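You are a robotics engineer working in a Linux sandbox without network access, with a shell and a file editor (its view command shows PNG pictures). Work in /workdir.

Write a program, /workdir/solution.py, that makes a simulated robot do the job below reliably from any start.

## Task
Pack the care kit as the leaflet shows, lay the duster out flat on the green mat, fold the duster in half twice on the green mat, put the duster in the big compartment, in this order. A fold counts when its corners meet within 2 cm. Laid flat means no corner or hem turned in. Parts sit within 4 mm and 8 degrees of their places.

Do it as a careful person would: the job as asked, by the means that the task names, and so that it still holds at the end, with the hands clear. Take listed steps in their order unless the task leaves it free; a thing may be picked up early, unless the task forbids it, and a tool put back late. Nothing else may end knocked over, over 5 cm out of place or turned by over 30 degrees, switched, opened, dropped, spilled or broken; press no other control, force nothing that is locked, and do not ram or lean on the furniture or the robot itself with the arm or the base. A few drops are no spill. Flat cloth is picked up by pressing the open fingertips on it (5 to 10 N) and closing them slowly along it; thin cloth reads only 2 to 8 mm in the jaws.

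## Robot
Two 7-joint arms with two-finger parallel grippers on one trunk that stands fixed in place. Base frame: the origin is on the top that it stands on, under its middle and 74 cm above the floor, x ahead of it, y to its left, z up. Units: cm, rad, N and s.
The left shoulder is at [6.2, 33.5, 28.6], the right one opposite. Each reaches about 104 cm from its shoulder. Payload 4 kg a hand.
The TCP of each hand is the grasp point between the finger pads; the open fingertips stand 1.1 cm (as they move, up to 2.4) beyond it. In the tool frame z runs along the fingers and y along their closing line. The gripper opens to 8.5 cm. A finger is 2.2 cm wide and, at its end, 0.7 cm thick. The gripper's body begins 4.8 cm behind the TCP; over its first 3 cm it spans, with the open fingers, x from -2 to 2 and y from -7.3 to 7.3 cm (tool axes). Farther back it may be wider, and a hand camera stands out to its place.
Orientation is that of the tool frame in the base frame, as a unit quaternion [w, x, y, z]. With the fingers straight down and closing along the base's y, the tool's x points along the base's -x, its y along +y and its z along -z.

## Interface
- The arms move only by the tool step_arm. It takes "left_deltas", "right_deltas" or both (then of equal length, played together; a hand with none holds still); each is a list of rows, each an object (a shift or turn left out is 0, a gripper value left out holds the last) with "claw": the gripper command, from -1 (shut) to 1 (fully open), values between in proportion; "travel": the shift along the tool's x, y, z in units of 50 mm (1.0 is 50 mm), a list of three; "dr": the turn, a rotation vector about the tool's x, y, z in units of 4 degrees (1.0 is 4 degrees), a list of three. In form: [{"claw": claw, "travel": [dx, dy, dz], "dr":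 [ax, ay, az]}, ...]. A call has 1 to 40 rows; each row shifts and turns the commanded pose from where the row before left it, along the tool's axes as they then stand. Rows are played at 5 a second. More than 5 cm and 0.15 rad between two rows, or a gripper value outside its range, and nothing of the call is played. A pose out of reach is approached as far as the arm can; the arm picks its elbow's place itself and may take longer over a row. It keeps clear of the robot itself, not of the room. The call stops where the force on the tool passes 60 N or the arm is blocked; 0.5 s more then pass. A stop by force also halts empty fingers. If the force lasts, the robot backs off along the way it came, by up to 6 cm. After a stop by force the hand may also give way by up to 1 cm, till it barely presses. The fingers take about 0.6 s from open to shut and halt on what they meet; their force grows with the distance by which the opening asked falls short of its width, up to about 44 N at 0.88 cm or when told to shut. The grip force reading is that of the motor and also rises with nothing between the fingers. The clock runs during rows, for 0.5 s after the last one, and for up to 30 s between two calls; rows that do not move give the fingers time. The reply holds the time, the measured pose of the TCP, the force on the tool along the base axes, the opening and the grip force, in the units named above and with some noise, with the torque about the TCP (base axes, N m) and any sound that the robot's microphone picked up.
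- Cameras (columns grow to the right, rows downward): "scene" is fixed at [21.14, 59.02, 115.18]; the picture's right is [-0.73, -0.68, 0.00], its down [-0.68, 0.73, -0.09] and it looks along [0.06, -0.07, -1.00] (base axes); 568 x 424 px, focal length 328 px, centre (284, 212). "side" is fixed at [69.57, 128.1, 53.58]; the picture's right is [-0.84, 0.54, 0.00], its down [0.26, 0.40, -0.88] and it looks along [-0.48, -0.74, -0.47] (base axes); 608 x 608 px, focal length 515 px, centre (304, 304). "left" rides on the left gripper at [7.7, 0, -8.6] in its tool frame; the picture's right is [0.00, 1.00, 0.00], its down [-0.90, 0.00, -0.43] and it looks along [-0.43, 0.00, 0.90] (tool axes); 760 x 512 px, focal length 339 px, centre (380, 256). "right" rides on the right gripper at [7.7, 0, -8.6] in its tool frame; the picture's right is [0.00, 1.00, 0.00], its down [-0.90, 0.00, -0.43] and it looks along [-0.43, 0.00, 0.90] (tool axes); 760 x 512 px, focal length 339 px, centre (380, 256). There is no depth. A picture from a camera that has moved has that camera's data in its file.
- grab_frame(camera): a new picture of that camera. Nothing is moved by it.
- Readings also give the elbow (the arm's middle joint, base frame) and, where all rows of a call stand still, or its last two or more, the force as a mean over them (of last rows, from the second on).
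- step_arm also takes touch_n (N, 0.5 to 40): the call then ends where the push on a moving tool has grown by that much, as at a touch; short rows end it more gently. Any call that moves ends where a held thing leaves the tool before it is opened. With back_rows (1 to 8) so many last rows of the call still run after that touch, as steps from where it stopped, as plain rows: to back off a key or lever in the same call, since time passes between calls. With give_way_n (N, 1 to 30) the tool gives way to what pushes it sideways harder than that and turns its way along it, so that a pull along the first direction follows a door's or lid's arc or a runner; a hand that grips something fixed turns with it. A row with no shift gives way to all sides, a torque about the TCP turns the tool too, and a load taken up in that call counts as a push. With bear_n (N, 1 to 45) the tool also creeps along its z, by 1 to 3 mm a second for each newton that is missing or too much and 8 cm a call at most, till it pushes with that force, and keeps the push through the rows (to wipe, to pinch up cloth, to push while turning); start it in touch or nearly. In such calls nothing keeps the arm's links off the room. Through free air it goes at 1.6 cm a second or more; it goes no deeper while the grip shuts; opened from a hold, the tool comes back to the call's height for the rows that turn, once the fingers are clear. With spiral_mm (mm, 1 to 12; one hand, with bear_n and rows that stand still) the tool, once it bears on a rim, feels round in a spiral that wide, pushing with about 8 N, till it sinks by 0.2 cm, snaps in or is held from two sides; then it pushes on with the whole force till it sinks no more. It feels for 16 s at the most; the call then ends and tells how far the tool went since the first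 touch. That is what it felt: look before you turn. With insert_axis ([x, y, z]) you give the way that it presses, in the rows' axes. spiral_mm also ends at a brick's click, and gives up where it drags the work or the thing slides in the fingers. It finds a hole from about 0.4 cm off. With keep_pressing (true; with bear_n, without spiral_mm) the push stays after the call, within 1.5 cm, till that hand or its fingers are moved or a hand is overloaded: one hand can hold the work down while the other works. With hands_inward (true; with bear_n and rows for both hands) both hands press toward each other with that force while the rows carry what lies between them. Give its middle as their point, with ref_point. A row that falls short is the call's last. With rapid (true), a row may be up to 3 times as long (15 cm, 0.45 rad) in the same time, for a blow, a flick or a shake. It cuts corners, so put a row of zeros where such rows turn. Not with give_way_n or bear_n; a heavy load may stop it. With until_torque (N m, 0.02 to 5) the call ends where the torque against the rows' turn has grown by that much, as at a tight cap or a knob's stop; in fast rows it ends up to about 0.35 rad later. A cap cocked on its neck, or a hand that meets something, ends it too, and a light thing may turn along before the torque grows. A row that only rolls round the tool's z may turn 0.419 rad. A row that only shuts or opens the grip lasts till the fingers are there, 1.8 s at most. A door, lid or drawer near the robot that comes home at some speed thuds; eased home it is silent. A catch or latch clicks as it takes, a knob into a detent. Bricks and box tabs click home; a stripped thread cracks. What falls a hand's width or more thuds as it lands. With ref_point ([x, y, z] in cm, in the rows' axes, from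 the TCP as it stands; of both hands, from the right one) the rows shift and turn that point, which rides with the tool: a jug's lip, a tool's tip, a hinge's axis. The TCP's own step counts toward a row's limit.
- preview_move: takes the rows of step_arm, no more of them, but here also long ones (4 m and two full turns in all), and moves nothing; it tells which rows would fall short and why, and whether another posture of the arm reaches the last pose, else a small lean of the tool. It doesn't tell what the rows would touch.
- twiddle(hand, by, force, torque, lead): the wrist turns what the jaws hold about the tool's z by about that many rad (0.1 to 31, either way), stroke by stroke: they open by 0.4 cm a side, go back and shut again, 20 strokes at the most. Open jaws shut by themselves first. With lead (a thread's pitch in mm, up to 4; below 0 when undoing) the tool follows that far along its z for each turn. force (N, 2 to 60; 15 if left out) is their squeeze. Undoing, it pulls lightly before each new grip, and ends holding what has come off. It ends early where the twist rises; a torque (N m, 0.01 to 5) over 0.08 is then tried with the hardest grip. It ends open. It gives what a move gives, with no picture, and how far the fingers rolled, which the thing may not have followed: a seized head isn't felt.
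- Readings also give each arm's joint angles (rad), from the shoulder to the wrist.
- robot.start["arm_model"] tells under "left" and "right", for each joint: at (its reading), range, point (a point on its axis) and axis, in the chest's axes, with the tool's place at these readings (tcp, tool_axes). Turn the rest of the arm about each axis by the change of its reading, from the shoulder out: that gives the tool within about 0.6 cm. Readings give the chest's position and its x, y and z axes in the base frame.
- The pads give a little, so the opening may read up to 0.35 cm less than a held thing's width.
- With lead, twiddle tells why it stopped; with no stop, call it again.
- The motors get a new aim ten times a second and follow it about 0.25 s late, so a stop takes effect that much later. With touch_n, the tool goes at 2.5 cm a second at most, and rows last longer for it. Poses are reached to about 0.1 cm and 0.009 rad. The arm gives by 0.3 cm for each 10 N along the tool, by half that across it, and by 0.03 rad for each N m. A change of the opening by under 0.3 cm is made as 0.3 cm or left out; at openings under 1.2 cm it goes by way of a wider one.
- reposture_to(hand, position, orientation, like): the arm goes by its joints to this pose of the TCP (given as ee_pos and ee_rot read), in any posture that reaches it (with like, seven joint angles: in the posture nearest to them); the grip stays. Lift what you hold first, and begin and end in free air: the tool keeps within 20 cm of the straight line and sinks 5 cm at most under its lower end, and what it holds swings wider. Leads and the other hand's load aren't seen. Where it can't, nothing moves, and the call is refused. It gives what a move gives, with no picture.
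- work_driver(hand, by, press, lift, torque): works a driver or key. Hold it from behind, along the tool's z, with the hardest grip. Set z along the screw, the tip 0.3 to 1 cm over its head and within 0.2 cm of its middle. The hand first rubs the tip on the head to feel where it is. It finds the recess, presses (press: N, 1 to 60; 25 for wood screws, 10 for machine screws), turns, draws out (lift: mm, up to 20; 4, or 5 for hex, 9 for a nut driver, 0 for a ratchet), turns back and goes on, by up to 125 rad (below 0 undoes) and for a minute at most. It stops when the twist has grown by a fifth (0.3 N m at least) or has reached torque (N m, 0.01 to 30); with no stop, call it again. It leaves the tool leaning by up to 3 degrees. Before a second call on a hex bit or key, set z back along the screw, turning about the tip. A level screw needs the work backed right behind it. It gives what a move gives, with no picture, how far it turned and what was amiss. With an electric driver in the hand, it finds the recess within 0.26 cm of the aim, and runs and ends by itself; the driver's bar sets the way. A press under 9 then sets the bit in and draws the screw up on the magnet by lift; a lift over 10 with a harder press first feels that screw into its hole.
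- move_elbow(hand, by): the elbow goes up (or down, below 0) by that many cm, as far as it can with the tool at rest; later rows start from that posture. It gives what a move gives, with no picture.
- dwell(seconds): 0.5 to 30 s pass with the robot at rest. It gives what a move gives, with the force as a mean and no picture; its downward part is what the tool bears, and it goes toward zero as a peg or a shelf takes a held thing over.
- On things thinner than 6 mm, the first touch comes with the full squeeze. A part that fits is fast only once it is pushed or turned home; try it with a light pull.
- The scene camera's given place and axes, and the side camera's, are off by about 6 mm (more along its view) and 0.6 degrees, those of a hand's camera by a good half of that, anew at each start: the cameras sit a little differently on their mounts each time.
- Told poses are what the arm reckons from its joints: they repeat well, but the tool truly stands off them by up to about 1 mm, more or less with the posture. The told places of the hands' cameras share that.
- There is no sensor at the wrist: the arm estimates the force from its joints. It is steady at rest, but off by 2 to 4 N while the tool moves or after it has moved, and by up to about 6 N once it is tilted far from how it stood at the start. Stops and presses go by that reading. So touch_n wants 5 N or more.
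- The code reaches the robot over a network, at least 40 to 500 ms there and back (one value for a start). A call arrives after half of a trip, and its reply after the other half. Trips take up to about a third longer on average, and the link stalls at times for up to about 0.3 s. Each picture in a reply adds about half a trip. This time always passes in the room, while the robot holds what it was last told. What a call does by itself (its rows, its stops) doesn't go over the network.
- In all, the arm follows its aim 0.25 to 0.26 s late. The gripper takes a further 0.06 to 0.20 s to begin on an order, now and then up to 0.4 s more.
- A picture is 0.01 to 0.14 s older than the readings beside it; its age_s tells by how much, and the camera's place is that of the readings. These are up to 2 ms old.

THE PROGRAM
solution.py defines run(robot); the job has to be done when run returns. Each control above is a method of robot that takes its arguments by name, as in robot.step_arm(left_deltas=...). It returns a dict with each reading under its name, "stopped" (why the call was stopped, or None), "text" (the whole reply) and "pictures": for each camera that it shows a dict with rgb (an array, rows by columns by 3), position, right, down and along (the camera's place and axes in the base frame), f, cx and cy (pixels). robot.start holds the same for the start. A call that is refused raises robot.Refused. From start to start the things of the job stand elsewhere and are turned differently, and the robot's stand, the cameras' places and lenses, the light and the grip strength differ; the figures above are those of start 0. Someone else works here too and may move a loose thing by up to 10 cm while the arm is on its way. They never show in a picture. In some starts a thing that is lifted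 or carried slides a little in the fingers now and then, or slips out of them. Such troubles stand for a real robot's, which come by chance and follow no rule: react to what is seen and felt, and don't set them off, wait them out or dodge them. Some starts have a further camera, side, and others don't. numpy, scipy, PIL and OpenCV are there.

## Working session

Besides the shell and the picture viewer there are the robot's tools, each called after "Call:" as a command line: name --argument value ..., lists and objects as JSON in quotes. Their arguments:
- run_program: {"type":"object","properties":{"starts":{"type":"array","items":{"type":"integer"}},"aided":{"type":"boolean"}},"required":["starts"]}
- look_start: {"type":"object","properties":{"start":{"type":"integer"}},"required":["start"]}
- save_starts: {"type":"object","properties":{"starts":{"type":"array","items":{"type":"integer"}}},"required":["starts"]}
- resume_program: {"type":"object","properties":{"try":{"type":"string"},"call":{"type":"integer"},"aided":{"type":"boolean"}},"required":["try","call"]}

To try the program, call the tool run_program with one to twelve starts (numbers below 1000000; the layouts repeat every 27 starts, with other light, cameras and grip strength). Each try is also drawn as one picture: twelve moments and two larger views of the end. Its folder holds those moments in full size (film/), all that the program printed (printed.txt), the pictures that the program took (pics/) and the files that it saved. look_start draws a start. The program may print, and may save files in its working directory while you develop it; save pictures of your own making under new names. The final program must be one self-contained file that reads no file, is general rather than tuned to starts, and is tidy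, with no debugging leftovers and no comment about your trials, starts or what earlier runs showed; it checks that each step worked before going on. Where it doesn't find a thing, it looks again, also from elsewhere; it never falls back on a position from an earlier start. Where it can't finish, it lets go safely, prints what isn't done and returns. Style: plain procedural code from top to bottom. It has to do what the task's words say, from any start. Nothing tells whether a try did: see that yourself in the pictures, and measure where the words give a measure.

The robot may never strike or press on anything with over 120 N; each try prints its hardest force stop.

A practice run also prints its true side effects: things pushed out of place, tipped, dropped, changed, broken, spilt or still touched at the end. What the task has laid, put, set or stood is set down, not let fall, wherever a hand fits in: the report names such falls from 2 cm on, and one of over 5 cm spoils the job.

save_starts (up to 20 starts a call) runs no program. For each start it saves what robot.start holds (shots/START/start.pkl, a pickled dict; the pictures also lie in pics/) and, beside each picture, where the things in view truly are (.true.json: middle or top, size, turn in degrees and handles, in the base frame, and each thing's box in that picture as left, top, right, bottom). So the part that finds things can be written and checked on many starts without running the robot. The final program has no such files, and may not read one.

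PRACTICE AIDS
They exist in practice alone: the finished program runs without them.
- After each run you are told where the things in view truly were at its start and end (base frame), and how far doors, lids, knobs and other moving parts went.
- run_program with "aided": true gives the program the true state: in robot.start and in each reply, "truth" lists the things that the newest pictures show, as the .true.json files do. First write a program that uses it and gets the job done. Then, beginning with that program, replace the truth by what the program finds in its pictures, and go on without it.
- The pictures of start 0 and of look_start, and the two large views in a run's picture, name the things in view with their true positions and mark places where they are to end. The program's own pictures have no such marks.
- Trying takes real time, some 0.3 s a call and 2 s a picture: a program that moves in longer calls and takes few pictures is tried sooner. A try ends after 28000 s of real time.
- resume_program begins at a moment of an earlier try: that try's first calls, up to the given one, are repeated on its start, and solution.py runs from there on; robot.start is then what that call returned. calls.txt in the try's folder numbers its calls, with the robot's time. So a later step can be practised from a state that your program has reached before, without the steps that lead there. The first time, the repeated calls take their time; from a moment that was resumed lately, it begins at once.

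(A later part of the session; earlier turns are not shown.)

```bash
cd /workdir && sed -n 1,520p solution.py
```

```text
import collections
import contextlib
import functools
import itertools

import cv2
import numpy as np
from scipy import ndimage, optimize
from scipy.spatial import distance
from scipy.spatial.transform import Rotation

HANDS = ("left", "right")
SIGN = {"left": 1, "right": -1}
S = {}


class Unfinished(Exception):
    """A step that could not be done."""


def report(text):
    print(f"{S['reply']['clock']:4.0f} s  {text}")


# ---------------------------------------------------------------- poses and moves
# A pose is [x, y, z, yaw, lean_x, lean_y]: the fingers point down, tipped toward the lean by its length in rad.
# At yaw 0 the hand camera looks toward +x and the fingers close along y.

UPPER_ARM, FOREARM, WRIST, TIP = 42.1, 31.4, 31.0, 2.35
HAND_SPOTS = np.array([[0, 0, -WRIST], [0, 0, -23], [0, 0, -16], [0, 0, -9], [0, 4, -6], [0, -4, -6], [7.7, 0, -8.6], [0, 0, 0]])
OFF_COLUMN = np.array([17, 15, 13.5, 10.5, 9.3, 9.3, 10.5, 7.5])
RADII = np.array([6.5, 6, 5.5, 4.8, 3, 3, 4, 2] + [6.5] * 6)


def rot(v):
    return Rotation.from_rotvec(np.asarray(v, float)).as_matrix()


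def rotvec(R):
    return Rotation.from_matrix(R).as_rotvec()


def unit(v):
    v = np.asarray(v, float)
    return v / (np.linalg.norm(v) + 1e-12)


def heading(angle):
    return np.array([np.cos(angle), np.sin(angle)])


def bearing(v):
    return np.arctan2(v[1], v[0])


def wrap(angle, period=2 * np.pi):
    return (angle + period / 2) % period - period / 2


def pose(xy, z, yaw, lean=(0, 0)):
    return np.array([xy[0], xy[1], z, yaw, lean[0], lean[1]], float)


def raised(p, dz):
    return p + [0, 0, dz, 0, 0, 0]


def shifted(p, xy):
    return p + [xy[0], xy[1], 0, 0, 0, 0]


def axes(p):
    return rot([p[5], -p[4], 0]) @ rot([0, 0, p[3]]) @ np.diag([-1.0, 1.0, -1.0])


def place_of(numbers):
    """The place for a shift and a rotation vector, six numbers in all."""
    place = np.eye(4)
    place[:3, :3], place[:3, 3] = rot(numbers[3:]), numbers[:3]
    return place


def flat_place(xy, z, yaw):
    return place_of([xy[0], xy[1], z, 0, 0, yaw])


def carried(place, points):
    return np.asarray(points, float) @ place[:3, :3].T + place[:3, 3]


def fingertips(gap):
    """How far the fingertips stand beyond the TCP at this opening."""
    return np.sqrt(5.7 ** 2 - (gap / 2 - 0.6) ** 2) - 3.3


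def tips_of(p):
    return p[:3] + TIP * axes(p)[:, 2]


def tool_place(p):
    place = np.eye(4)
    place[:3, :3], place[:3, 3] = axes(p), p[:3]
    return place


def pose_of(xyz, R, yaw_near):
    lean = unit(R[:2, 2]) * np.arctan2(np.linalg.norm(R[:2, 2]), -R[2, 2])
    yaw = bearing(-(rot([-lean[1], lean[0], 0]) @ R)[:, 0])
    return pose(xyz, xyz[2], yaw_near + wrap(yaw - yaw_near), lean)


def measured(hand):
    """The pose that the arm reports, with the yaw unwound to match its last joint."""
    reply = S["reply"]
    xyz = np.array(reply[hand + "_ee_pos"])
    R = Rotation.from_quat(np.roll(reply[hand + "_ee_rot"], -1)).as_matrix()
    joint = reply[hand + "_joint angles"][6] * (-1 if hand == "left" else 1)
    return pose_of(xyz, R, bearing(xyz - WRIST * R[:, 2] - S["shoulder"][hand]) - np.pi + joint)


def opening(hand):
    return S["reply"][hand + "_opening"]


def force(hand):
    return np.array(S["reply"][hand + "_contact_force"])


def rows_along(poses, gaps=None):
    """step_arm rows that lead through the poses, one row for each after the first."""
    rows = []
    for i in range(1, len(poses)):
        R = axes(poses[i - 1])
        row = {"travel": (R.T @ (poses[i][:3] - poses[i - 1][:3]) / 5).tolist(),
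               "dr": (rotvec(R.T @ axes(poses[i])) / np.radians(4)).tolist()}
        if gaps is not None:
            row["claw"] = float(np.clip(gaps[i - 1] / 4.25 - 1, -1, 1))
        rows.append(row)
    return rows


def move(paths, step=4.0, gap=None, **options):
    """Plays straight legs through each hand's waypoints, the hands in step. Tells whether no stop came."""
    paths = {h: np.vstack([S["aim"][h], p]) for h, p in paths.items()}
    dense = {h: [p[0]] for h, p in paths.items()}
    for leg in range(1, len(next(iter(paths.values())))):
        count = max(1, int(np.ceil(row_count(np.array([p[leg] - p[leg - 1] for p in paths.values()]), step).max() - 1e-6)))
        while max(np.linalg.norm(rotvec(axes(a).T @ axes(b))) for p in paths.values()
                  for a, b in itertools.pairwise(np.linspace(p[leg - 1], p[leg], count + 1))) > 0.148:
            count += 1
        for h, p in paths.items():
            dense[h] += list(np.linspace(p[leg - 1], p[leg], count + 1)[1:])
    total = len(next(iter(dense.values()))) - 1
    gaps = None if gap is None else np.interp(np.linspace(0, 1, total), np.linspace(0, 1, np.size(gap)), np.ravel(gap))
    rows = {h: rows_along(d, gaps) for h, d in dense.items()}
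    for first in range(0, total, 40):
        S["reply"] = S["robot"].step_arm(**{h + "_deltas": r[first:first + 40] for h, r in rows.items()}, **options)
        short = False
        for h in paths:
            S["aim"][h] = dense[h][min(first + 40, total)]
            off = measured(h) - S["aim"][h]
            short |= np.linalg.norm(off[:3]) > 1.2 or np.abs(off[3:]).max() > 0.08
        if S["reply"]["stopped"] or short:
            for h in paths:
                S["aim"][h] = measured(h)
            return False
    return True


def grip(hands, gap):
    for _ in range(2):
        S["reply"] = S["robot"].step_arm(**{h + "_deltas": [{"claw": float(np.clip(gap / 4.25 - 1, -1, 1))}] for h in hands})
        if not S["reply"]["stopped"]:
            return
        S["aim"].update({h: measured(h) for h in hands})


def other(hand):
    return HANDS[hand == "left"]


def placed(poses, spots):
    """Where the spots of the tool lie at each of the poses."""
    zero = np.zeros(len(poses))
    R = (Rotation.from_rotvec(np.c_[poses[:, 5], -poses[:, 4], zero]) * Rotation.from_rotvec(np.c_[zero, zero, poses[:, 3]])).as_matrix()
    return poses[:, None, :3] + (np.asarray(spots) * [-1, 1, -1]) @ R.transpose(0, 2, 1)


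def skeleton(hand, poses):
    """Points along the arm at each pose, with the elbow up: the wrist comes first and the elbow last."""
    spots, top = placed(poses, HAND_SPOTS), S["shoulder"][hand]
    wrist = spots[:, 0]
    reach = np.linalg.norm(wrist - top, axis=1, keepdims=True)
    out = (wrist - top) / reach
    up = ([0, 0, 1] - out * out[:, 2:]) / np.sqrt(1.0001 - out[:, 2:] ** 2)
    along = np.clip((UPPER_ARM ** 2 - FOREARM ** 2 + reach ** 2) / (2 * reach), 0, UPPER_ARM)
    elbow = top + along * out + np.sqrt(UPPER_ARM ** 2 - along ** 2) * up
    links = [end + (elbow - end) * share for end, share in ((top, 0.25), (top, 0.5), (top, 0.75), (wrist, 0.33), (wrist, 0.67), (top, 1))]
    return np.concatenate([spots, np.stack(links, 1)], 1)


def strain(hand, poses, beside):
    """For each pose, by how many cm it misses being easy: in reach, off the joints' ends, the left column and the other arm."""
    arm, top = skeleton(hand, poses), S["shoulder"][hand]
    wrist = arm[:, 0] - top
    reach = np.linalg.norm(wrist, axis=1)
    forward = np.sum((arm[:, -1] - top)[:, :2] * heading(bearing(wrist.T)).T, axis=1)
    turn = np.abs(poses[:, 3] - bearing(wrist.T) + np.pi)
    spots = arm[:, :len(HAND_SPOTS)]
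    bend = np.sum((arm[:, -1] - spots[:, 0]) * (spots[:, -1] - spots[:, 0]), axis=1) / FOREARM
    column = (OFF_COLUMN - np.linalg.norm(spots[..., :2] - S["shoulder"]["left"][:2], axis=2)) * (spots[..., 2] < 42)
    apart = distance.cdist(arm.reshape(-1, 3), skeleton(other(hand), beside[None])[0]).reshape(len(poses), len(RADII), -1)
    overlap = (RADII + RADII[:, None] - apart).max((1, 2))
    return np.maximum(0, [27 - reach, reach - 71.5, 6 - forward, 30 * (turn - 2.75), bend - 11, column.max(1), overlap]).sum(0)


def eased(hand, p, beside):
    """The pose, leaned about the fingertips as little as is needed to make it easy."""
    if strain(hand, p[None], beside)[0] == 0:
        return p
    best = p
    for size in (1.1, 0.25, 0.06):
        poses = np.tile(best, (121, 1))
        poses[:, 4:] += np.mgrid[-1:1:11j, -1:1:11j].reshape(2, -1).T * size
        poses[:, :3] += tips_of(p) - placed(poses, [(0, 0, TIP)])[:, 0]
        best = poses[np.argmin(strain(hand, poses, beside) + 4 * np.sum((poses[:, 4:] - p[4:]) ** 2, axis=1))]
    return best


def both_eased(poses):
    """The poses of one hand or of both, eased with the other hand where it will be."""
    now = dict(S["aim"], **poses)
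    for hand in sorted(poses, reverse=True) * len(poses):
        now[hand] = eased(hand, poses[hand], now[other(hand)])
    return {hand: now[hand] for hand in poses}


def glide(paths, step=4.0, **options):
    """Like move, but the hands lean on the way wherever they have to."""
    out = {h: [S["aim"][h]] for h in paths}
    full = {h: [S["aim"][h]] + list(p) for h, p in paths.items()}
    for leg in range(1, len(next(iter(full.values())))):
        spans = np.array([p[leg] - p[leg - 1] for p in full.values()])
        shares = np.linspace(0, 1, 1 + int(np.ceil(row_count(spans, 2.5).max() / 2 + 1e-6)))[1:]
        marks = [both_eased({h: p[leg - 1] + t * (p[leg] - p[leg - 1]) for h, p in full.items()}) for t in shares]
        marks = {h: np.array([out[h][-1]] + [m[h] for m in marks]) for h in paths}
        cost = np.r_[0, np.cumsum(np.max([row_count(np.diff(m, axis=0), step) for m in marks.values()], axis=0) + 1e-9)]
        at = np.linspace(0, cost[-1], int(np.ceil(cost[-1])) + 1)[1:]
        for h, m in marks.items():
            out[h] += list(np.column_stack([np.interp(at, cost, m[:, k]) for k in range(6)]))
    return move({h: p[1:] for h, p in out.items()}, step=4.9, **options)


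def row_count(spans, step):
    return np.maximum(np.linalg.norm(spans[:, :3], axis=1) / step, np.linalg.norm(spans[:, 3:], axis=1) / 0.135)


def joint_signs(hand):
    return np.array([1, 1, -1, 1, -1, 1, -1]) * np.where(np.arange(7) % 2, 1, 1 if hand == "right" else -1)


def chain(angles):
    """The turn made by joints that roll and bend in turn."""
    return functools.reduce(np.matmul, [rot((0, q, 0) if k % 2 else (0, 0, q)) for k, q in enumerate(angles)])


def raise_elbows():
    """Brings an elbow that has swung aside back over its arm. The hand has to be in free air."""
    for hand in HANDS:
        now, joints = measured(hand), S["reply"][hand + "_joint angles"]
        wrist, elbow = skeleton(hand, now[None])[0, [0, -1]] - S["shoulder"][hand]
        if np.linalg.norm(elbow + S["shoulder"][hand] - S["reply"][hand + "_elbow"]) > 7 and now[2] > 9:
            out, signs = unit(wrist[:2]), joint_signs(hand)
            like = [bearing(out), np.arctan2(elbow[:2] @ out, elbow[2]), 0, np.arccos(unit(elbow) @ unit(wrist - elbow))]
            roll, bend, spin = Rotation.from_matrix(chain(like).T @ chain(signs * joints)).as_euler("ZYZ")
            if abs(roll) > np.pi / 2:
                roll, bend, spin = wrap(roll + np.pi), -bend, wrap(spin + np.pi)
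            with contextlib.suppress(S["robot"].Refused):
                S["reply"] = S["robot"].reposture_to(hand=hand, position=S["reply"][hand + "_ee_pos"], orientation=S["reply"][hand + "_ee_rot"],
                                                     like=(signs * (like + [roll, bend, spin])).tolist())
            S["aim"][hand] = measured(hand)


def begin(robot):
    S.update(robot=robot, reply=robot.start, mount={}, white={}, shoulder={})
    for hand in HANDS:
        joints = np.add(robot.start["arm_model"][hand]["point"], robot.start["chest position"])
        S["shoulder"][hand] = np.r_[joints[0, :2], joints[1, 2]]
    S["aim"] = {hand: measured(hand) for hand in HANDS}


# ---------------------------------------------------------------- pictures
# A colour is a range of hue in degrees, one of saturation and one of brightness, with the bare table as white.
COLOURS = {"blue": (200, 245, 0.38, 1, 0.08, 9), "purple": (252, 310, 0.28, 1, 0.1, 9), "red": (-20, 12, 0.5, 1, 0.15, 9),
           "green": (98, 130, 0.33, 1, 0.2, 9), "lemon": (41, 98, 0.4, 1, 0.1, 9), "black": (170, 460, 0, 0.45, 0, 0.33),
           "bore": (0, 360, 0, 0.4, 0, 0.6), "mat": (115, 170, 0.25, 1, 0.08, 0.75), "table": (0, 360, 0, 0.25, 0.45, 9),
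           "brown": (12, 52, 0.33, 1, 0.12, 9), "orange": (18, 48, 0.67, 1, 0.4, 9), "tan": (12, 52, 0.27, 1, 0.6, 9),
           "bright": (12, 52, 0.27, 1, 0.75, 9)}


def picture(hand="left"):
    shot = S["robot"].grab_frame(camera=hand)["pictures"][hand]
    return prepared(shot, hand, tool_place(measured(hand)), opening(hand))


def prepared(shot, camera, tool, gap):
    """A view: the picture with the bare table as white and the fingers blanked out, and its camera's place and axes."""
    rgb = shot["rgb"].astype(np.float32)
    if camera not in S["white"]:
        px = rgb[::4, ::4].reshape(-1, 3) + 1
        pale = px[(px[:, 2] > 0.6 * px[:, 0]) & (px[:, 1] < 1.1 * px[:, 0]) & (px[:, 2] < 1.05 * px[:, 0])]
        S["white"][camera] = np.median(pale[pale.sum(1) > 0.7 * np.percentile(pale.sum(1), 95)], axis=0)
    img = rgb / S["white"][camera]
    told = np.array(shot["position"], float), np.column_stack([shot["right"], shot["down"], shot["along"]])
    view = dict(img=img, hsv=cv2.cvtColor(cv2.GaussianBlur(img, (0, 0), 0.7), cv2.COLOR_RGB2HSV), masks={}, told=told,
                f=shot["f"], centre=np.array([shot["cx"], shot["cy"]]) - 0.5)
    view = mounted(view, S["mount"].get(camera, np.zeros(6)))
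    half, tip = gap / 2, fingertips(gap)
    finger = [(1.2, half, tip - 0.1), (1.2, half + 0.9, tip - 0.1), (1.2, half + 1.9, tip - 1.6), (1.2, half + 1.9, tip - 4), (1.2, half, tip - 4.3)]
    knuckle = [(1.5, half + 0.2, tip - 4.1), (1.5, half + 3.3, tip - 4.7), (1.5, half / 2 + 5.5, -5.6), (1.5, half / 2 + 0.3, -6)]
    for spots, side in itertools.product((finger, knuckle), (-1, 1)):
        uv = project(view, carried(tool, [(x * face, y * side, z) for x, y, z in spots for face in (-1, 1)]))
        cv2.fillConvexPoly(img, cv2.convexHull(np.int32(uv)), (np.nan,) * 3)
    return view


def mounted(view, error):
    """The view with its camera shifted and turned on its mount by the six numbers of error."""
    at, R = view["told"]
    return dict(view, at=at + R @ error[:3], R=R @ rot(error[3:]))


def mask_of(view, colour):
    if colour not in view["masks"]:
        low, high, pale, rich, dark, bright = COLOURS[colour]
        hue, saturation, value = np.moveaxis(view["hsv"], -1, 0)
        inside = ((hue - low) % 360 <= high - low) & (saturation >= pale) & (saturation <= rich) & (value >= dark) & (value < bright)
        view["masks"][colour] = inside + 0 * view["img"][..., 0]
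    return view["masks"][colour]


def project(view, points):
    d = (np.asarray(points, float) - view["at"]) @ view["R"]
    return view["centre"] + view["f"] * d[..., :2] / np.maximum(d[..., 2:], 1e-3)


def on_plane(view, uv, z):
    d = (np.asarray(uv, float) - view["centre"]) / view["f"]
    ray = np.concatenate([d, np.ones_like(d[..., :1])], -1) @ view["R"].T
    return view["at"] + ray * ((z - view["at"][2]) / ray[..., 2:])


def sample(img, uv):
    """Bilinear values at the pixel places; nan outside of the picture."""
    uv = np.asarray(uv, np.float32)
    flat = uv.reshape(-1, uv.shape[-2], 2)
    out = cv2.remap(img, flat[..., 0], flat[..., 1], cv2.INTER_LINEAR, borderValue=(np.nan,) * 3)
    return out.reshape(uv.shape[:-1] + img.shape[2:])


def from_above(view, img, corner, size, z, cell):
    """An image of the view as a map of the plane at height z: rows run along x, columns along y."""
    x, y = np.meshgrid(*[corner[k] + cell * np.arange(int(size[k] / cell)) for k in (0, 1)], indexing="ij")
    return sample(img, project(view, np.dstack([x, y, np.full_like(x, z)])))


def edges_near(view, uv, normal, reach, colour=None):
    """The best edge within reach along each outward normal: where the colour ends or, with none, where a pocket's rim is."""
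    steps = np.arange(-reach - 2, reach + 2.1, 0.5)
    line = uv[:, None] + steps[:, None] * normal[:, None]
    img = sample(view["img"], line)
    rise = img[:, 6:-2] - img[:, 2:-6]
    if colour is None:
        strength = rise[..., 0] - 2 * np.maximum(0, img[:, 8:, 2] - 0.75 * img[:, 8:, 0])
    elif colour == "bore":
        strength = rise[..., 2] * (img[:, :-8, 2] < 0.6)
    else:
        mask = sample(mask_of(view, colour), line)
        strength = np.linalg.norm(rise, axis=2) * mask[:, :-8] * (1 - mask[:, 8:])
    strength = np.nan_to_num(strength)
    k = 1 + np.argmax(strength[:, 1:-1], axis=1)
    before, peak, after = [strength[np.arange(len(uv)), k + d] for d in (-1, 0, 1)]
    shift = steps[k + 4] + 0.25 * np.clip((after - before) / np.maximum(2 * peak - before - after, 1e-6), -1, 1)
    return uv + shift[:, None] * normal, peak > 0.08


def edge_fit(outlines, pixels, start, spread, reaches):
    """Varies the numbers, about as far as their spread allows, until a model's outlines lie on the pictures' edges.

    outlines(numbers) lists (view, model points, their outward normals in the picture, colour), and
    pixels(numbers, view, points) projects such points. Returns the numbers and the share of the outlines that was matched.
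    """
    numbers = start = np.array(start, float)
    for reach in reaches:
        found, total = [], 0
        for view, points, normal, colour in outlines(numbers):
            uv = pixels(numbers, view, points)
            edge, good = edges_near(view, uv, normal, reach, colour)
            found.append((view, points[good], normal[good], edge[good]))
            total += np.sum(np.isfinite(sample(view["img"], uv)[:, 0]))

        def misfit(scaled):
            return np.concatenate([np.sum((pixels(start + scaled * spread, v, p) - e) * n, axis=1) for v, p, n, e in found] + [scaled])

        fit = optimize.least_squares(misfit, (numbers - start) / spread, loss="soft_l1", f_scale=0.5, max_nfev=8)
        numbers = start + fit.x * spread
    return numbers, np.sum(np.abs(fit.fun[:-len(start)]) < 1.2) / max(total, 20)


# ---------------------------------------------------------------- the case and the parts
# A place is a 4 x 4 matrix. The case's x runs from the tray to the big compartment; a part's origin is the middle of its foot.
# A size is (length, width) for a rectangle and (diameter,) for a circle. A solid is (colour, middle, size, foot z, top z).
# A hold is the point between the fingertips, the hand's yaw on the part, the part's width there and the least height of the tips
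# in the case. A part fits its pocket in so many ways, with this turn; a round one has none. Its rests are how it can lie.
CASE_SIZE, RIM_Z, TRAY_Z, FLOOR_Z, DIVIDER_X = np.array([33.0, 20.0]), 2.6, 1.8, 0.6, -3.25
COMPARTMENT = np.array([6.5, 0.0])
RESTS = {"upright": (0, 0, 0), "toppled": (0, np.pi / 2, 0), "on its side": (np.pi / 2, 0, 0), "flipped": (np.pi, 0, 0)}
ROUND = dict(turn=0, ways=0, rests=("upright", "toppled"))
PARTS = {
    "fret eraser": dict(pocket=(-6.95, -2.05), hole=(4.55, 2.55), height=2.8, turn=0, ways=2, rests=("upright", "toppled", "on its side"),
                        holds=[((0, 0, 1.4), 0, 2.4, 2.0), ((0, 0, 1.65), np.pi / 2, 4.4, 2.7)],
                        solids=[("green", (0, 0), (4.32, 2.32), 0.06, 2.74)]),
    "string winder": dict(pocket=(-6.55, 5.35), hole=(4.95, 6.95), height=2.2, turn=-np.pi / 2, ways=1, patch=(1.3, -0.85),
                          rests=("upright", "on its side", "flipped"),
                          holds=[((1.89, -1.4, 1.0), 0, 1.9, 2.0), ((1.57, -1.4, 1.0), np.pi / 2, 3.6, 2.0)],
                          entry=[(0.3, 1.7, -0.12), (0.3, 0.75, -0.12), (-0.1, 0.72, -0.12), (-0.05, 0.3, -0.06)],
                          solids=[("blue", (1.89, -1.4), (2.86, 1.79), 0.18, 2.1), ("blue", (0.17, 0.03), (0.72, 4.24), 0.27, 2.1),
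                                  ("black", (-1.79, 1.53), (2.89, 1.44), 0.31, 1.99)]),
    "steel slide": dict(ROUND, pocket=(-6.95, -7.05), hole=(2.55,), height=5.5, holds=[((0, 0, 3.0), 0, 2.4, 2.7)],
                        rests=("upright",), solids=[("bore", (0, 0), (1.88,), 5.5, 5.5), (None, (0, 0), (2.4,), 0, 5.5)]),
    "pick tin": dict(ROUND, pocket=(-12.95, 6.45), hole=(4.75,), height=3.0, holds=[((0, 0, 1.7), 0, 4.65, 2.7)],
                     rests=("upright", "toppled", "flipped"), solids=[("red", (0, 0), (4.6,), 2.15, 2.97), (None, (0, 0), (4.5,), 0, 2.15)]),
    "cleaner bottle": dict(ROUND, pocket=(-12.95, -7.15), hole=(3.35,), height=8.5, holds=[((0, 0, 3.7), 0, 3.2, 2.7)],
                           solids=[("blue", (0, 0), (1.86,), 7.05, 8.45), ("blue", (0, 0), (3.2,), 1.6, 5.4),
                                   (None, (0, 0), (3.1,), 5.6, 6.2), (None, (0, 0), (3.1,), 0, 1.6)]),
    "lemon oil bottle": dict(ROUND, pocket=(-12.95, -2.75), hole=(2.75,), height=7.5, holds=[((0, 0, 2.9), 0, 2.6, 2.7)],
                             solids=[("lemon", (0, 0), (2.56,), 0.08, 5.2), (None, (0, 0), (2.1,), 5.3, 5.9), ("black", (0, 0), (1.8,), 6.0, 7.45)]),
    "string wax stick": dict(ROUND, pocket=(-12.95, 1.35), hole=(2.15,), height=6.4, holds=[((0, 0, 3.5), 0, 2.0, 2.7)],
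                             solids=[("purple", (0, 0), (1.93,), 0.08, 6.34)]),
}


def border(middle, size, z, count=24):
    """Points around a circle or a rectangle at the height z, counter-clockwise."""
    around = heading(np.pi / 4 + np.arange(count) * 2 * np.pi / count).T
    if len(size) == 2:
        around /= np.abs(around).max(1, keepdims=True)
    return np.c_[middle + around * size / 2, np.full(count, z)]


def corners_of(solid, sunk=0):
    _, middle, size, foot, top = solid
    return np.vstack([border(middle, size, z, 24 if len(size) == 1 else 4) for z in (max(foot, sunk), top)])


def outward(along):
    """Normals of an outline that runs clockwise on the screen."""
    return along[:, ::-1] * [1, -1] / (np.linalg.norm(along, axis=1, keepdims=True) + 1e-9)


def fit_case(views, case, calibrate=False):
    """Fits the pockets' rims: the case's place, the left camera's error and the share that was matched."""
    rims = [border(part["pocket"], part["hole"], TRAY_Z, 32) for part in PARTS.values()]
    points = np.vstack([(r + np.roll(r, 1, 0)) / 2 for r in rims])
    along = np.vstack([np.roll(r, 1, 0) - r for r in rims])

    def pixels(numbers, view, points):
        return project(mounted(view, numbers[3:]) if calibrate else view, carried(flat_place(numbers, 0, numbers[2]), points))

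    def outlines(numbers):
        return [(v, points, outward(pixels(numbers, v, points + along / 10) - pixels(numbers, v, points)), None) for v in views]

    start = np.r_[case[:2, 3], bearing(case[:, 0]), [0] * 6 * calibrate]
    spread = np.r_[1, 1, 0.02, [0.4, 0.4, 0.4, 0.007, 0.007, 0.007] * calibrate]
    numbers, share = edge_fit(outlines, pixels, start, spread, (14, 7, 4, 2) if calibrate else (8, 3, 2))
    return flat_place(numbers, 0, numbers[2]), numbers[3:], share


def search_case(view):
    """The rough place of the case, from the pattern of the tray's pockets, or None."""
    cell, corner = 0.3, view["at"][:2] - 45
    cork = np.nan_to_num(from_above(view, view["img"][..., 0] - view["img"][..., 2], corner, (90, 90), TRAY_Z, cell))
    middle = np.mean([p["pocket"] for p in PARTS.values()], axis=0)
    best = (0.45, None)
    for yaw in np.radians(np.arange(0, 360, 4)):
        pattern, used = np.ones((81, 81), np.float32), np.zeros((81, 81), np.float32)
        shapes = [(used, 1, (-9.6, 0), (12.4, 18.6))] + [(pattern, 0, p["pocket"], p["hole"]) for p in PARTS.values()]
        for canvas, value, at, size in shapes:
            ring = carried(flat_place((0, 0), 0, yaw), border(at - middle, size, 0))
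            cv2.fillPoly(canvas, [np.int32(ring[:, 1::-1] / cell + 40.5)], value)
        pattern = (pattern - pattern[used > 0].mean()) * used
        match = cv2.matchTemplate(cork, pattern / np.sum(pattern ** 2), cv2.TM_CCORR) / 0.2
        if match.max() > best[0]:
            spot = corner + cell * (np.array(np.unravel_index(match.argmax(), match.shape)) + 40)
            best = match.max(), flat_place(spot, 0, yaw) @ flat_place(-middle, 0, 0)
    return best[1]


def pocket_place(name):
    return S["case"] @ flat_place(PARTS[name]["pocket"], FLOOR_Z, PARTS[name]["turn"])


def ground_at(points):
    """The height of what lies under the points: the tray, the big compartment's floor or the table."""
    x, y = np.moveaxis((points[..., :2] - S["case"][:2, 3]) @ S["case"][:2, :2], -1, 0)
    return np.where(x < DIVIDER_X, TRAY_Z, FLOOR_Z) * (np.abs(x) < CASE_SIZE[0] / 2) * (np.abs(y) < CASE_SIZE[1] / 2)


def upright(place):
    return place[2, 2] > 0.85


def lowest(name, place):
    return min(carried(place, corners_of(solid))[:, 2].min() for solid in PARTS[name]["solids"])


def silhouettes(name, place, views):
    """For each view and coloured solid of the part: points of its free outline, their normals in the picture and its colour."""
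    solids, out = PARTS[name]["solids"], []
    sunk = TRAY_Z - place[2, 3] if "case" in S and np.linalg.norm((place - pocket_place(name))[:3, 3]) < 0.8 else 0
```

```bash
cd /workdir && sed -n 520,900p solution.py
```

```text
    sunk = TRAY_Z - place[2, 3] if "case" in S and np.linalg.norm((place - pocket_place(name))[:3, 3]) < 0.8 else 0
    corners = [corners_of(solid, sunk) for solid in solids]
    for view in views:
        flat = [project(view, carried(place, c)).astype(np.float32) for c in corners]
        hulls = [cv2.convexHull(uv, returnPoints=False).ravel() for uv in flat]
        for i, (colour, _, _, _, top) in enumerate(solids):
            if colour is None:
                continue
            hull = np.r_[hulls[i], hulls[i][0]]
            sides = np.diff(flat[i][hull], axis=0)
            run = np.r_[0, np.cumsum(np.linalg.norm(sides, axis=1) + 1e-6)]
            at = (np.arange(32) + 0.5) * run[-1] / 32
            points = np.column_stack([np.interp(at, run, c) for c in corners[i][hull].T])
            normal = outward(sides[np.searchsorted(run, at) - 1])
            outside = project(view, carried(place, points)) + 1.5 * normal
            free = np.ones(32, bool)
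            for k, solid in enumerate(solids):
                if k != i and (solid[4] > top or solid[0] == colour and solid[4] == top or not upright(place)):
                    ring = flat[k][hulls[k]]
                    free &= np.any(np.sum((outside[:, None] - ring) * outward(np.roll(ring, -1, 0) - ring), axis=2) > 0, axis=1)
            if free.any():
                out.append((view, points[free], normal[free], colour))
    return out


def fit_part(name, place, views, spread, reach=10):
    """Fits the part's outline, shifting and turning it along the base's axes by about the spread: its place and the matched share."""
    def moved(numbers):
        change = place_of(numbers)
        change[:3, 3] += place[:3, 3] - change[:3, :3] @ place[:3, 3]
        return change @ place

    numbers, share = edge_fit(lambda n: silhouettes(name, moved(n), views), lambda n, view, points: project(view, carried(moved(n), points)),
                              np.zeros(6), np.maximum(spread, 1e-4), (reach, 4, 2))
    return moved(numbers), share


def likeness(name, place, views, slack=0.2):
    """How well the part's colours fill its outlines at this place and stop there, from -1 to 1."""
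    marks = [[]]
    for view, points, normal, colour in silhouettes(name, place, views):
        uv = project(view, carried(place, points))
        margin = max(3.2, slack * view["f"] / np.linalg.norm(place[:3, 3] - view["at"]))
        if colour == "bore":
            inner, ring, outer = [sample(view["img"], uv + k * margin * normal)[:, 2] for k in (-1, 0.5, 1.5)]
            marks.append(np.clip(3 - 4 * inner / (np.fmax(ring, outer) + 1e-3), 0, 1) * np.clip(ring * 5, 0, 1))
        else:
            marks.append(sample(mask_of(view, colour), uv - margin * normal) - sample(mask_of(view, colour), uv + margin * normal))
    marks = np.concatenate(marks)
    return np.nansum(marks) / (np.isfinite(marks).sum() + 8)


def patches_of(solid, view):
    """The middles of the patches in the view that have the solid's colour and about its size."""
    colour, _, size, foot, top = solid
    _, _, boxes, centres = cv2.connectedComponentsWithStats(np.uint8(mask_of(view, colour) > 0))
    spots = on_plane(view, centres[1:], (foot + top) / 2) - view["at"]
    seen = boxes[1:, 4] * (spots @ view["R"][:, 2] / view["f"]) ** 2 / (size[0] * size[-1])
    return centres[1:][(seen > 0.3) & (seen < 8) & (np.linalg.norm(spots, axis=1) < 70)]


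def crossings(patches):
    """The points over the table at which the lines of sight to patches in different views meet."""
    heights, points = np.arange(0.5, 9.5, 0.25)[:, None], []
    for (one, uv), (another, other_uv) in itertools.combinations(patches, 2):
        if one is not another:
            rays = on_plane(one, uv, heights), on_plane(another, other_uv, heights)
            gaps = np.linalg.norm(rays[0] - rays[1], axis=1)
            point = np.mean(rays, axis=0)[gaps.argmin()]
            if gaps.min() < 1.2 and all(np.linalg.norm(point - known) > 0.6 for known in points):
                points.append(point)
    return points


def middle_of(name, place):
    return carried(place, (0, 0, PARTS[name]["height"] / 2))


def doubt(middles):
    """How much better than usual a part has to match at these points: far from the case, behind it by the leaflet, or where it was missed."""
    x, y = np.moveaxis(middles[..., :2] - S["case"][:2, 3], -1, 0)
    return 0.15 * (2 * (np.hypot(x, y) > 42) + (x < -24) + sum(np.linalg.norm(middles - spot, axis=-1) < 1.7 for spot in S["missed"]))


def lying_slide(views, middle, reach):
    """Looks around the middle for the toppled slide, a grey mirror whose streaks run from end to end. Returns the best mark and its place."""
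    best, steps = (0, None), np.arange(-reach - 5, reach + 5, 0.2)
    for yaw in np.arange(24) * np.pi / 24:
        cells = middle + steps[:, None, None] * heading(yaw) + steps[:, None] * heading(yaw + np.pi / 2)
        points, marks = np.dstack([cells, ground_at(cells) + 1.2]), []
        for view in views:
            img = np.nan_to_num(sample(view["img"], project(view, points)))
            slopes = np.array(np.gradient(np.log(img.mean(2) + 0.03))) * (img.min(2) > 0.62 * img.max(2))
            along, over = np.clip(ndimage.uniform_filter(slopes, (1, 3, 1)) / 0.07, -1, 1)
            streaks = ndimage.uniform_filter(np.abs(over) - np.abs(along), (7, 13)) - np.abs(ndimage.uniform_filter(over, (7, 13)))
            inside, beyond = [[np.roll(streaks, k, 0) for k in shifts] for shifts in ((-8, 0, 8), (-19, 19))]
            marks.append(np.min(inside, 0) + np.mean(inside, 0) - 2 * np.maximum(0, np.max(beyond, 0)))
        points, marks = points[25:-25, 25:-25], np.mean(marks, 0)[25:-25, 25:-25]
        for name in S["parts"].keys() - {"steel slide"}:
            marks *= np.linalg.norm((points - middle_of(name, S["parts"][name]))[..., :2], axis=2) > PARTS[name]["holds"][0][2] / 2 + 0.7
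        marks -= doubt(points)
        if marks.max() > best[0]:
            point = points[np.unravel_index(marks.argmax(), marks.shape)]
            best = marks.max(), flat_place(point, point[2], yaw) @ place_of([-PARTS["steel slide"]["height"] / 2, 0, 0, *RESTS["toppled"]])
    return best


def search_part(name, views, fallen):
    """The part's place, or None. It is taken to stand on the table unless it may have fallen, and near where it was if that is known."""
    part, solid, found = PARTS[name], PARTS[name]["solids"][0], [(0.4, None)]
    level, others = (solid[3] + solid[4]) / 2, {n: place for n, place in S["parts"].items() if n != name}
    taken, tops = [[carried(place, (0, 0, share * PARTS[n]["height"])) for n, place in others.items()] for share in (0.5, 1)]
    patches = [(view, uv) for view in views for uv in patches_of(solid, view)
               if solid[0] != "bore" or all(np.linalg.norm(on_plane(view, uv, top[2]) - top) > 1.2 for top in tops)]
    for rest in (None,) + (part["rests"] if fallen else ()):
        points = crossings(patches) if rest else [on_plane(view, uv, level) for view, uv in patches]
        points = [point for point in points if name not in S["parts"] or np.linalg.norm((point - S["parts"][name][:3, 3])[:2]) < 13]
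        yaws = np.arange(0, 2 * np.pi, np.pi / 12) if part["ways"] or rest == "toppled" else [0]
        lie = place_of([0, 0, 0, *RESTS[rest or "upright"]]) @ flat_place(np.negative(part.get("patch", (0, 0))), -level, 0)
        seeds = [flat_place(point, point[2], yaw) @ lie for point in points for yaw in yaws]
        seeds = [s for s in seeds if lowest(name, s) < 4 and all(np.linalg.norm(middle_of(name, s) - spot) > 1.7 for spot in taken)]
        spread = [1, 1, 1, 0.2, 0.2, 0.3] if rest else [1, 1, 0, 0, 0, 0.3 * bool(part["ways"])]
        handicap = {None: 0, "upright": 0.05}.get(rest, 0.08) + 0.15 * (solid[0] == "bore")
        for seed in sorted(seeds, key=lambda seed: -likeness(name, seed, views, 0.4))[:5]:
            place = fit_part(name, seed, views, spread, 14)[0]
            if -0.8 < lowest(name, place) < ground_at(middle_of(name, place)) + 2.2:
                found.append((likeness(name, place, views) - handicap - doubt(middle_of(name, place)), place))
    if fallen and name == "steel slide":
        found.append(lying_slide(views, np.mean([on_plane(view, view["centre"], 0)[:2] for view in views], axis=0), 18))
    return max(found, key=lambda match: match[0])[1]


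# ---------------------------------------------------------------- packing
CLEAR_Z, MAT_Z, MAT_HALF = 10.5, 0.2, 17.9


def fly(goal, hand="left", **options):
    """Takes the hand to the pose over everything on the table."""
    now = S["aim"][hand]
    return glide({hand: [raised(now, max(0, CLEAR_Z + 2.5 - now[2])), goal]}, step=4.9, **options)


def retreat(goal, hand, **options):
    """Flies to a pose in free air. An arm that falls short on the way is drawn outward and tries again. Tells whether it got there."""
    for x, y, z in ((6, 0, 6), (3, 8, 2), (8, -2, 8), (0, 10, 0)):
        arrived = fly(goal, hand, **options)
        raise_elbows()
        if arrived:
            return True
        move({hand: [raised(shifted(S["aim"][hand], (x, SIGN[hand] * y)), z)]})
    return False


def view_from(xy, z, yaw):
    goal = pose(xy, z, yaw)
    if not fly(goal) and np.linalg.norm((S["aim"]["left"] - goal)[:3]) > 12:
        retreat(goal, "left")
    return picture()


def find_case():
    """Finds the case and, from its pockets seen from three sides, the error of the left camera's mount."""
    for shift, yaw in (((10, 31), 0), ((28, 38), -np.pi / 2), ((5, 52), -np.pi / 2), ((30, 15), -np.pi)):
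        views = [view_from(S["shoulder"]["left"][:2] + shift, 28, yaw)]
        case = search_case(views[0])
        if case is not None:
            middle = case[:2, 3]
            views += [view_from(middle + (-8, 15), 25, -np.pi / 2), view_from(middle + (6, 10), 21, -np.pi)]
            case, error, share = fit_case(views, case, calibrate=True)
            if share > 0.5:
                S["mount"]["left"], S["case"] = error, case
                return [mounted(view, error) for view in views]
    raise Unfinished("the case was not found")


def case_in(views):
    """Corrects the case's place by the views. Tells whether it is still about where it was."""
    case, _, share = fit_case(views, S["case"])
    if share > 0.2:
        S["case"] = case
    return share > 0.2


def note_parts(views, fallen=None):
    """Notes where the unpacked parts are. The slide comes last, as the dark ends of the others look like its bore."""
    for name in sorted(PARTS, key=lambda name: name == "steel slide"):
        place = None if name in S["packed"] else search_part(name, views, name == fallen)
        if place is not None:
            S["parts"][name] = place


def look_for(name, spots):
    """Looks at these spots, then all around the case, each time from three sides, until the part is seen. By the leaflet it stays high."""
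    S["parts"].pop(name, None)
    for spot in spots + [S["case"][:2, 3] + shift for shift in ((-5, 18), (0, 0), (14, 16), (-22, 14), (2, -22), (-20, 0))] * 2:
        height = 30 if spot[0] < S["case"][0, 3] - 15 else 23
        note_parts([view_from(spot - 7 * heading(yaw), height, yaw) for yaw in (-0.8, -2.3, -3.7)], name)
        if name in S["parts"]:
            return
    raise Unfinished(f"the {name} was not found")


def obstacles(but):
    """Points on the case's walls and on the other parts."""
    walls = np.vstack([border((0, 0), CASE_SIZE - 0.4, RIM_Z, 160), np.linspace((DIVIDER_X, -10, RIM_Z), (DIVIDER_X, 10, RIM_Z), 30)])
    points = [carried(S["case"], walls)]
    for name, place in S["parts"].items():
        if name != but:
            points += [carried(place, border(middle, size, z)) for _, middle, size, *heights in PARTS[name]["solids"] for z in heights]
    return np.vstack(points)


def room_for(p, gap, points):
    """The least distance between the points and the gripper that comes down to this pose."""
    x, y, z = np.abs(carried(np.linalg.inv(tool_place(p)), points) - [0, 0, 50]).T
    height = z - 50 + fingertips(gap)
    across = x - np.interp(height, [3, 4, 9, 10], [1.1, 2, 2, 4.3])
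    along = y - np.interp(height, [0, 3, 5.5, 8], [gap / 2 + 0.8, gap / 2 + 1.5, gap / 2 + 3.6, gap / 8 + 6.2])
    return np.max([across, along, -height], axis=0).min()


def tips_at(point, yaw, lean, gap):
    """The pose with the middle of the fingertips at the point, leaned so that both tips are equally high."""
    p = pose(point, point[2], yaw, lean * heading(yaw))
    p[:3] -= fingertips(gap) * axes(p)[:, 2]
    return p


def yaw_on(place, hold):
    """The hand's yaw for the hold on a part at this place."""
    return bearing(place[:2, :2] @ heading(hold[1] + np.pi / 2)) - np.pi / 2


def plan_grasp(name, place, goal, holds, ways):
    """The best of the holds on the part, the pose for taking it and the hand's yaw at the goal."""
    points, best = obstacles(name), (np.inf,)
    for rank, hold in enumerate(holds):
        own, width = yaw_on(place, hold), hold[2]
        tips = carried(place, hold[0])
        tips[2] = max(tips[2] - 0.6 * (not upright(place)), ground_at(tips) + 0.3)
        for lean, yaw in itertools.product((0, 0.08, -0.08, 0.16, -0.16, 0.3, -0.3), own + np.arange(-3, 2) * np.pi if ways else np.arange(-5.5, 1.2, 0.1)):
            if 8 * abs(lean) > best[0]:
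                break
            turns = yaw_on(goal, hold) - own + np.arange(-4, 5) * 2 * np.pi / ways if ways else np.array([-np.pi / 2 - yaw])
            grasp = tips_at(tips, yaw, lean, width)
            ends = [tips_at(carried(goal, hold[0]), yaw + turn, lean, width) for turn in turns]
            hard = strain("left", np.array(ends + [grasp, raised(grasp, 9)]), S["aim"]["right"])
            k = np.argmin(hard[:-2] + 0.1 * np.abs(turns))
            toward_leaflet = max(0, S["case"][0, 3] - tips[0] - 14) / 10 * (1 + np.cos(yaw - 0.6))
            cost = (hard[k] + hard[-2] + 0.3 * hard[-1] + 8 * abs(lean) + 0.1 * abs(turns[k]) + toward_leaflet + 0.5 * rank
                    + 5 * max(0, 1.0 - room_for(grasp, width + 1.2, points)))
            if cost < best[0]:
                best = cost, hold, grasp, ends[k][3]
    return best[1:]


def seize(name, hold):
    """Shuts the fingers on the part. Returns its place in the tool's frame, or None if they hold nothing of its width."""
    grip(["left"], hold[2] - 0.8)
    inside = np.linalg.inv(tool_place(measured("left"))) @ S["parts"][name]
    inside[1, 3] -= carried(inside, hold[0])[1]
    return inside if abs(opening("left") - hold[2] + 0.05) < 0.4 else None


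def take(name, goal, holds, ways):
    """Grips the part after a close look. Returns the hold, its place in the tool's frame and the yaw for the goal, or None."""
    hold, grasp, _ = plan_grasp(name, S["parts"][name], goal, holds, ways)
    fly(raised(grasp, CLEAR_Z + 2.3 - grasp[2]), gap=8.5)
    views, place = [picture()], S["parts"][name]
    if name == "steel slide" and not upright(place):
        mark = lying_slide(views, middle_of(name, place)[:2], 1)[0] + 0.15
    else:
        place = fit_part(name, place, views, [0.5, 0.5, 0, 0, 0, 0.1 * bool(ways)])[0]
        mark = likeness(name, place, views)
    if mark < 0.3:
        S["missed"].append(middle_of(name, S["parts"][name]))
        return None
    S["parts"][name], S["missed"] = place, []
    hold, grasp, yaw = plan_grasp(name, place, goal, holds, ways)
    if not (move({"left": [raised(grasp, CLEAR_Z + 2.3 - grasp[2])]}, gap=hold[2] + 1.2) and move({"left": [grasp]}, touch_n=9)):
        return None
    inside = seize(name, hold)
    return None if inside is None else (hold, inside, yaw)


def pose_for(place, inside, yaw):
    """The hand's pose, at about this yaw, that has the held part at the place."""
    tool = place @ np.linalg.inv(inside)
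    return pose_of(tool[:3, 3], tool[:3, :3], yaw)


def carry(name, inside, goal):
    """Carries the held part, no higher than needed, to over the goal pose. Tells whether it got there."""
    now, points = S["aim"]["left"], obstacles(name)
    near = distance.cdist(points[:, :2], np.linspace(now[:2], goal[:2], 30)).min(1)
    height = max(RIM_Z, np.max(points[:, 2] - np.interp(near, [5, 9, 10, 11], [0, 4, 4, 10]))) + 1.0
    return glide({"left": [raised(p, max(0, height - lowest(name, tool_place(p) @ inside))) for p in (now, goal)]}, step=3)


def holding(hold):
    return "left the tool" not in (S["reply"]["stopped"] or "") and abs(opening("left") - hold[2]) < 0.5


def set_on_mat(name, inside, goal):
    """Lowers the held part at the goal pose until it touches the mat."""
    goal = raised(goal, MAT_Z - lowest(name, tool_place(goal) @ inside))
    if carry(name, inside, goal):
        move({"left": [raised(goal, 1.2)]}, touch_n=9)
        move({"left": [raised(goal, -0.3)]}, step=0.3, touch_n=6)


def release():
    """Opens the fingers a little, draws them off along themselves and lifts the hand."""
    grip(["left"], min(8.5, opening("left") + 0.9))
    back = S["aim"]["left"].copy()
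    back[:3] -= 4 * axes(back)[:, 2]
    move({"left": [back, raised(back, max(0, CLEAR_Z + 2.5 - back[2]))]})
    grip(["left"], 8.5)


def in_hand(name, inside, view):
    """The held part's place in the tool's frame as the view shows it, also when it has slid; None if it is not seen there."""
    tool, turn = tool_place(measured("left")), 0.03 * bool(PARTS[name]["ways"])
    held, match = fit_part(name, tool @ inside, [view], [0.1, 0.1, 0, 0, 0, turn])
    slid, better = fit_part(name, tool @ inside, [view], [0.3, 0.3, 0.3, 0.1, 0.1, turn], 18)
    return None if max(match, better) < 0.25 else np.linalg.inv(tool) @ (slid if better > match + 0.2 else held)


def way_in(name, hold, inside, yaw):
    """The hand's poses from over the pocket down into it. The winder goes in with its knob first."""
    part, pocket = PARTS[name], pocket_place(name)
    own = bearing((axes(pose((0, 0), 0, yaw)) @ inside[:3, :3])[:, 0])
    seat = flat_place(pocket[:2, 3], FLOOR_Z, own + (wrap(bearing(pocket[:, 0]) - own, 2 * np.pi / part["ways"]) if part["ways"] else 0))
    way = [pose_for(seat @ place_of([shift, 0, z, 0, tilt, 0]), inside, yaw) for shift, z, tilt in part.get("entry", [(0, 1.7, 0)]) + [(0, -0.05, 0)]]
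    return [raised(p, max(0, hold[3] - carried(tool_place(p), [(x, 0, fingertips(hold[2])) for x in (-1.1, 1.1)])[:, 2].min())) for p in way]


def insert(name, hold, inside, yaw):
    """Takes the held part to its pocket and lowers it in. Tells whether it sank; if it will not, it is set on the mat."""
    for _ in range(3):
        hover = raised(way_in(name, hold, inside, yaw)[-1], 2.3)
        if np.linalg.norm((hover - S["aim"]["left"])[:2]) > 1:
            carry(name, inside, hover)
        if holding(hold):
            move({"left": [hover]}, touch_n=9)
        if not holding(hold):
            return False
        view = picture()
        seen = in_hand(name, inside, view)
        if seen is None:
            break
        inside = seen
        if not case_in([view]):
            find_case()
            continue
        way = way_in(name, hold, inside, yaw)
        free = max(1, len(way) - 2)
        move({"left": way[:free]}, step=0.5)
        move({"left": way[free:]}, step=0.3, touch_n=7)
        if way[-1][2] + 0.4 < measured("left")[2] < way[0][2] and holding(hold):
            S["reply"] = S["robot"].step_arm(left_deltas=[{}] * 3, bear_n=8, spiral_mm=4, insert_axis=(-axes(S["aim"]["left"])[2]).tolist())
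            S["aim"]["left"] = measured("left")
        if measured("left")[2] < way[-1][2] + 0.4 or not holding(hold):
            return holding(hold)
    set_on_mat(name, inside, pose(work_spot(), 0, yaw, hover[4:]))
    return False


def work_spot():
    return S["mat"] + (8, 5)


def stand_up(name):
    """One step with a part that has fallen over: it is laid on the free mat or, once there, turned a quarter toward upright."""
    part, place = PARTS[name], S["parts"][name]
    point, angle, width, least = min(part["holds"][::-1], key=lambda hold: round(abs(place[2, :2] @ heading(hold[1] + np.pi / 2))))
    angle += np.pi * (place[:2, 2] @ heading(yaw_on(place, (point, angle))) < 0)
    hold = (point[0], point[1], 0.4 * part["height"]), angle, width, least
    tips, yaw, quarters = carried(place, hold[0]), wrap(yaw_on(place, hold)), 1 + (place[2, 2] < -0.7)

    def on_mat(quarters):
```

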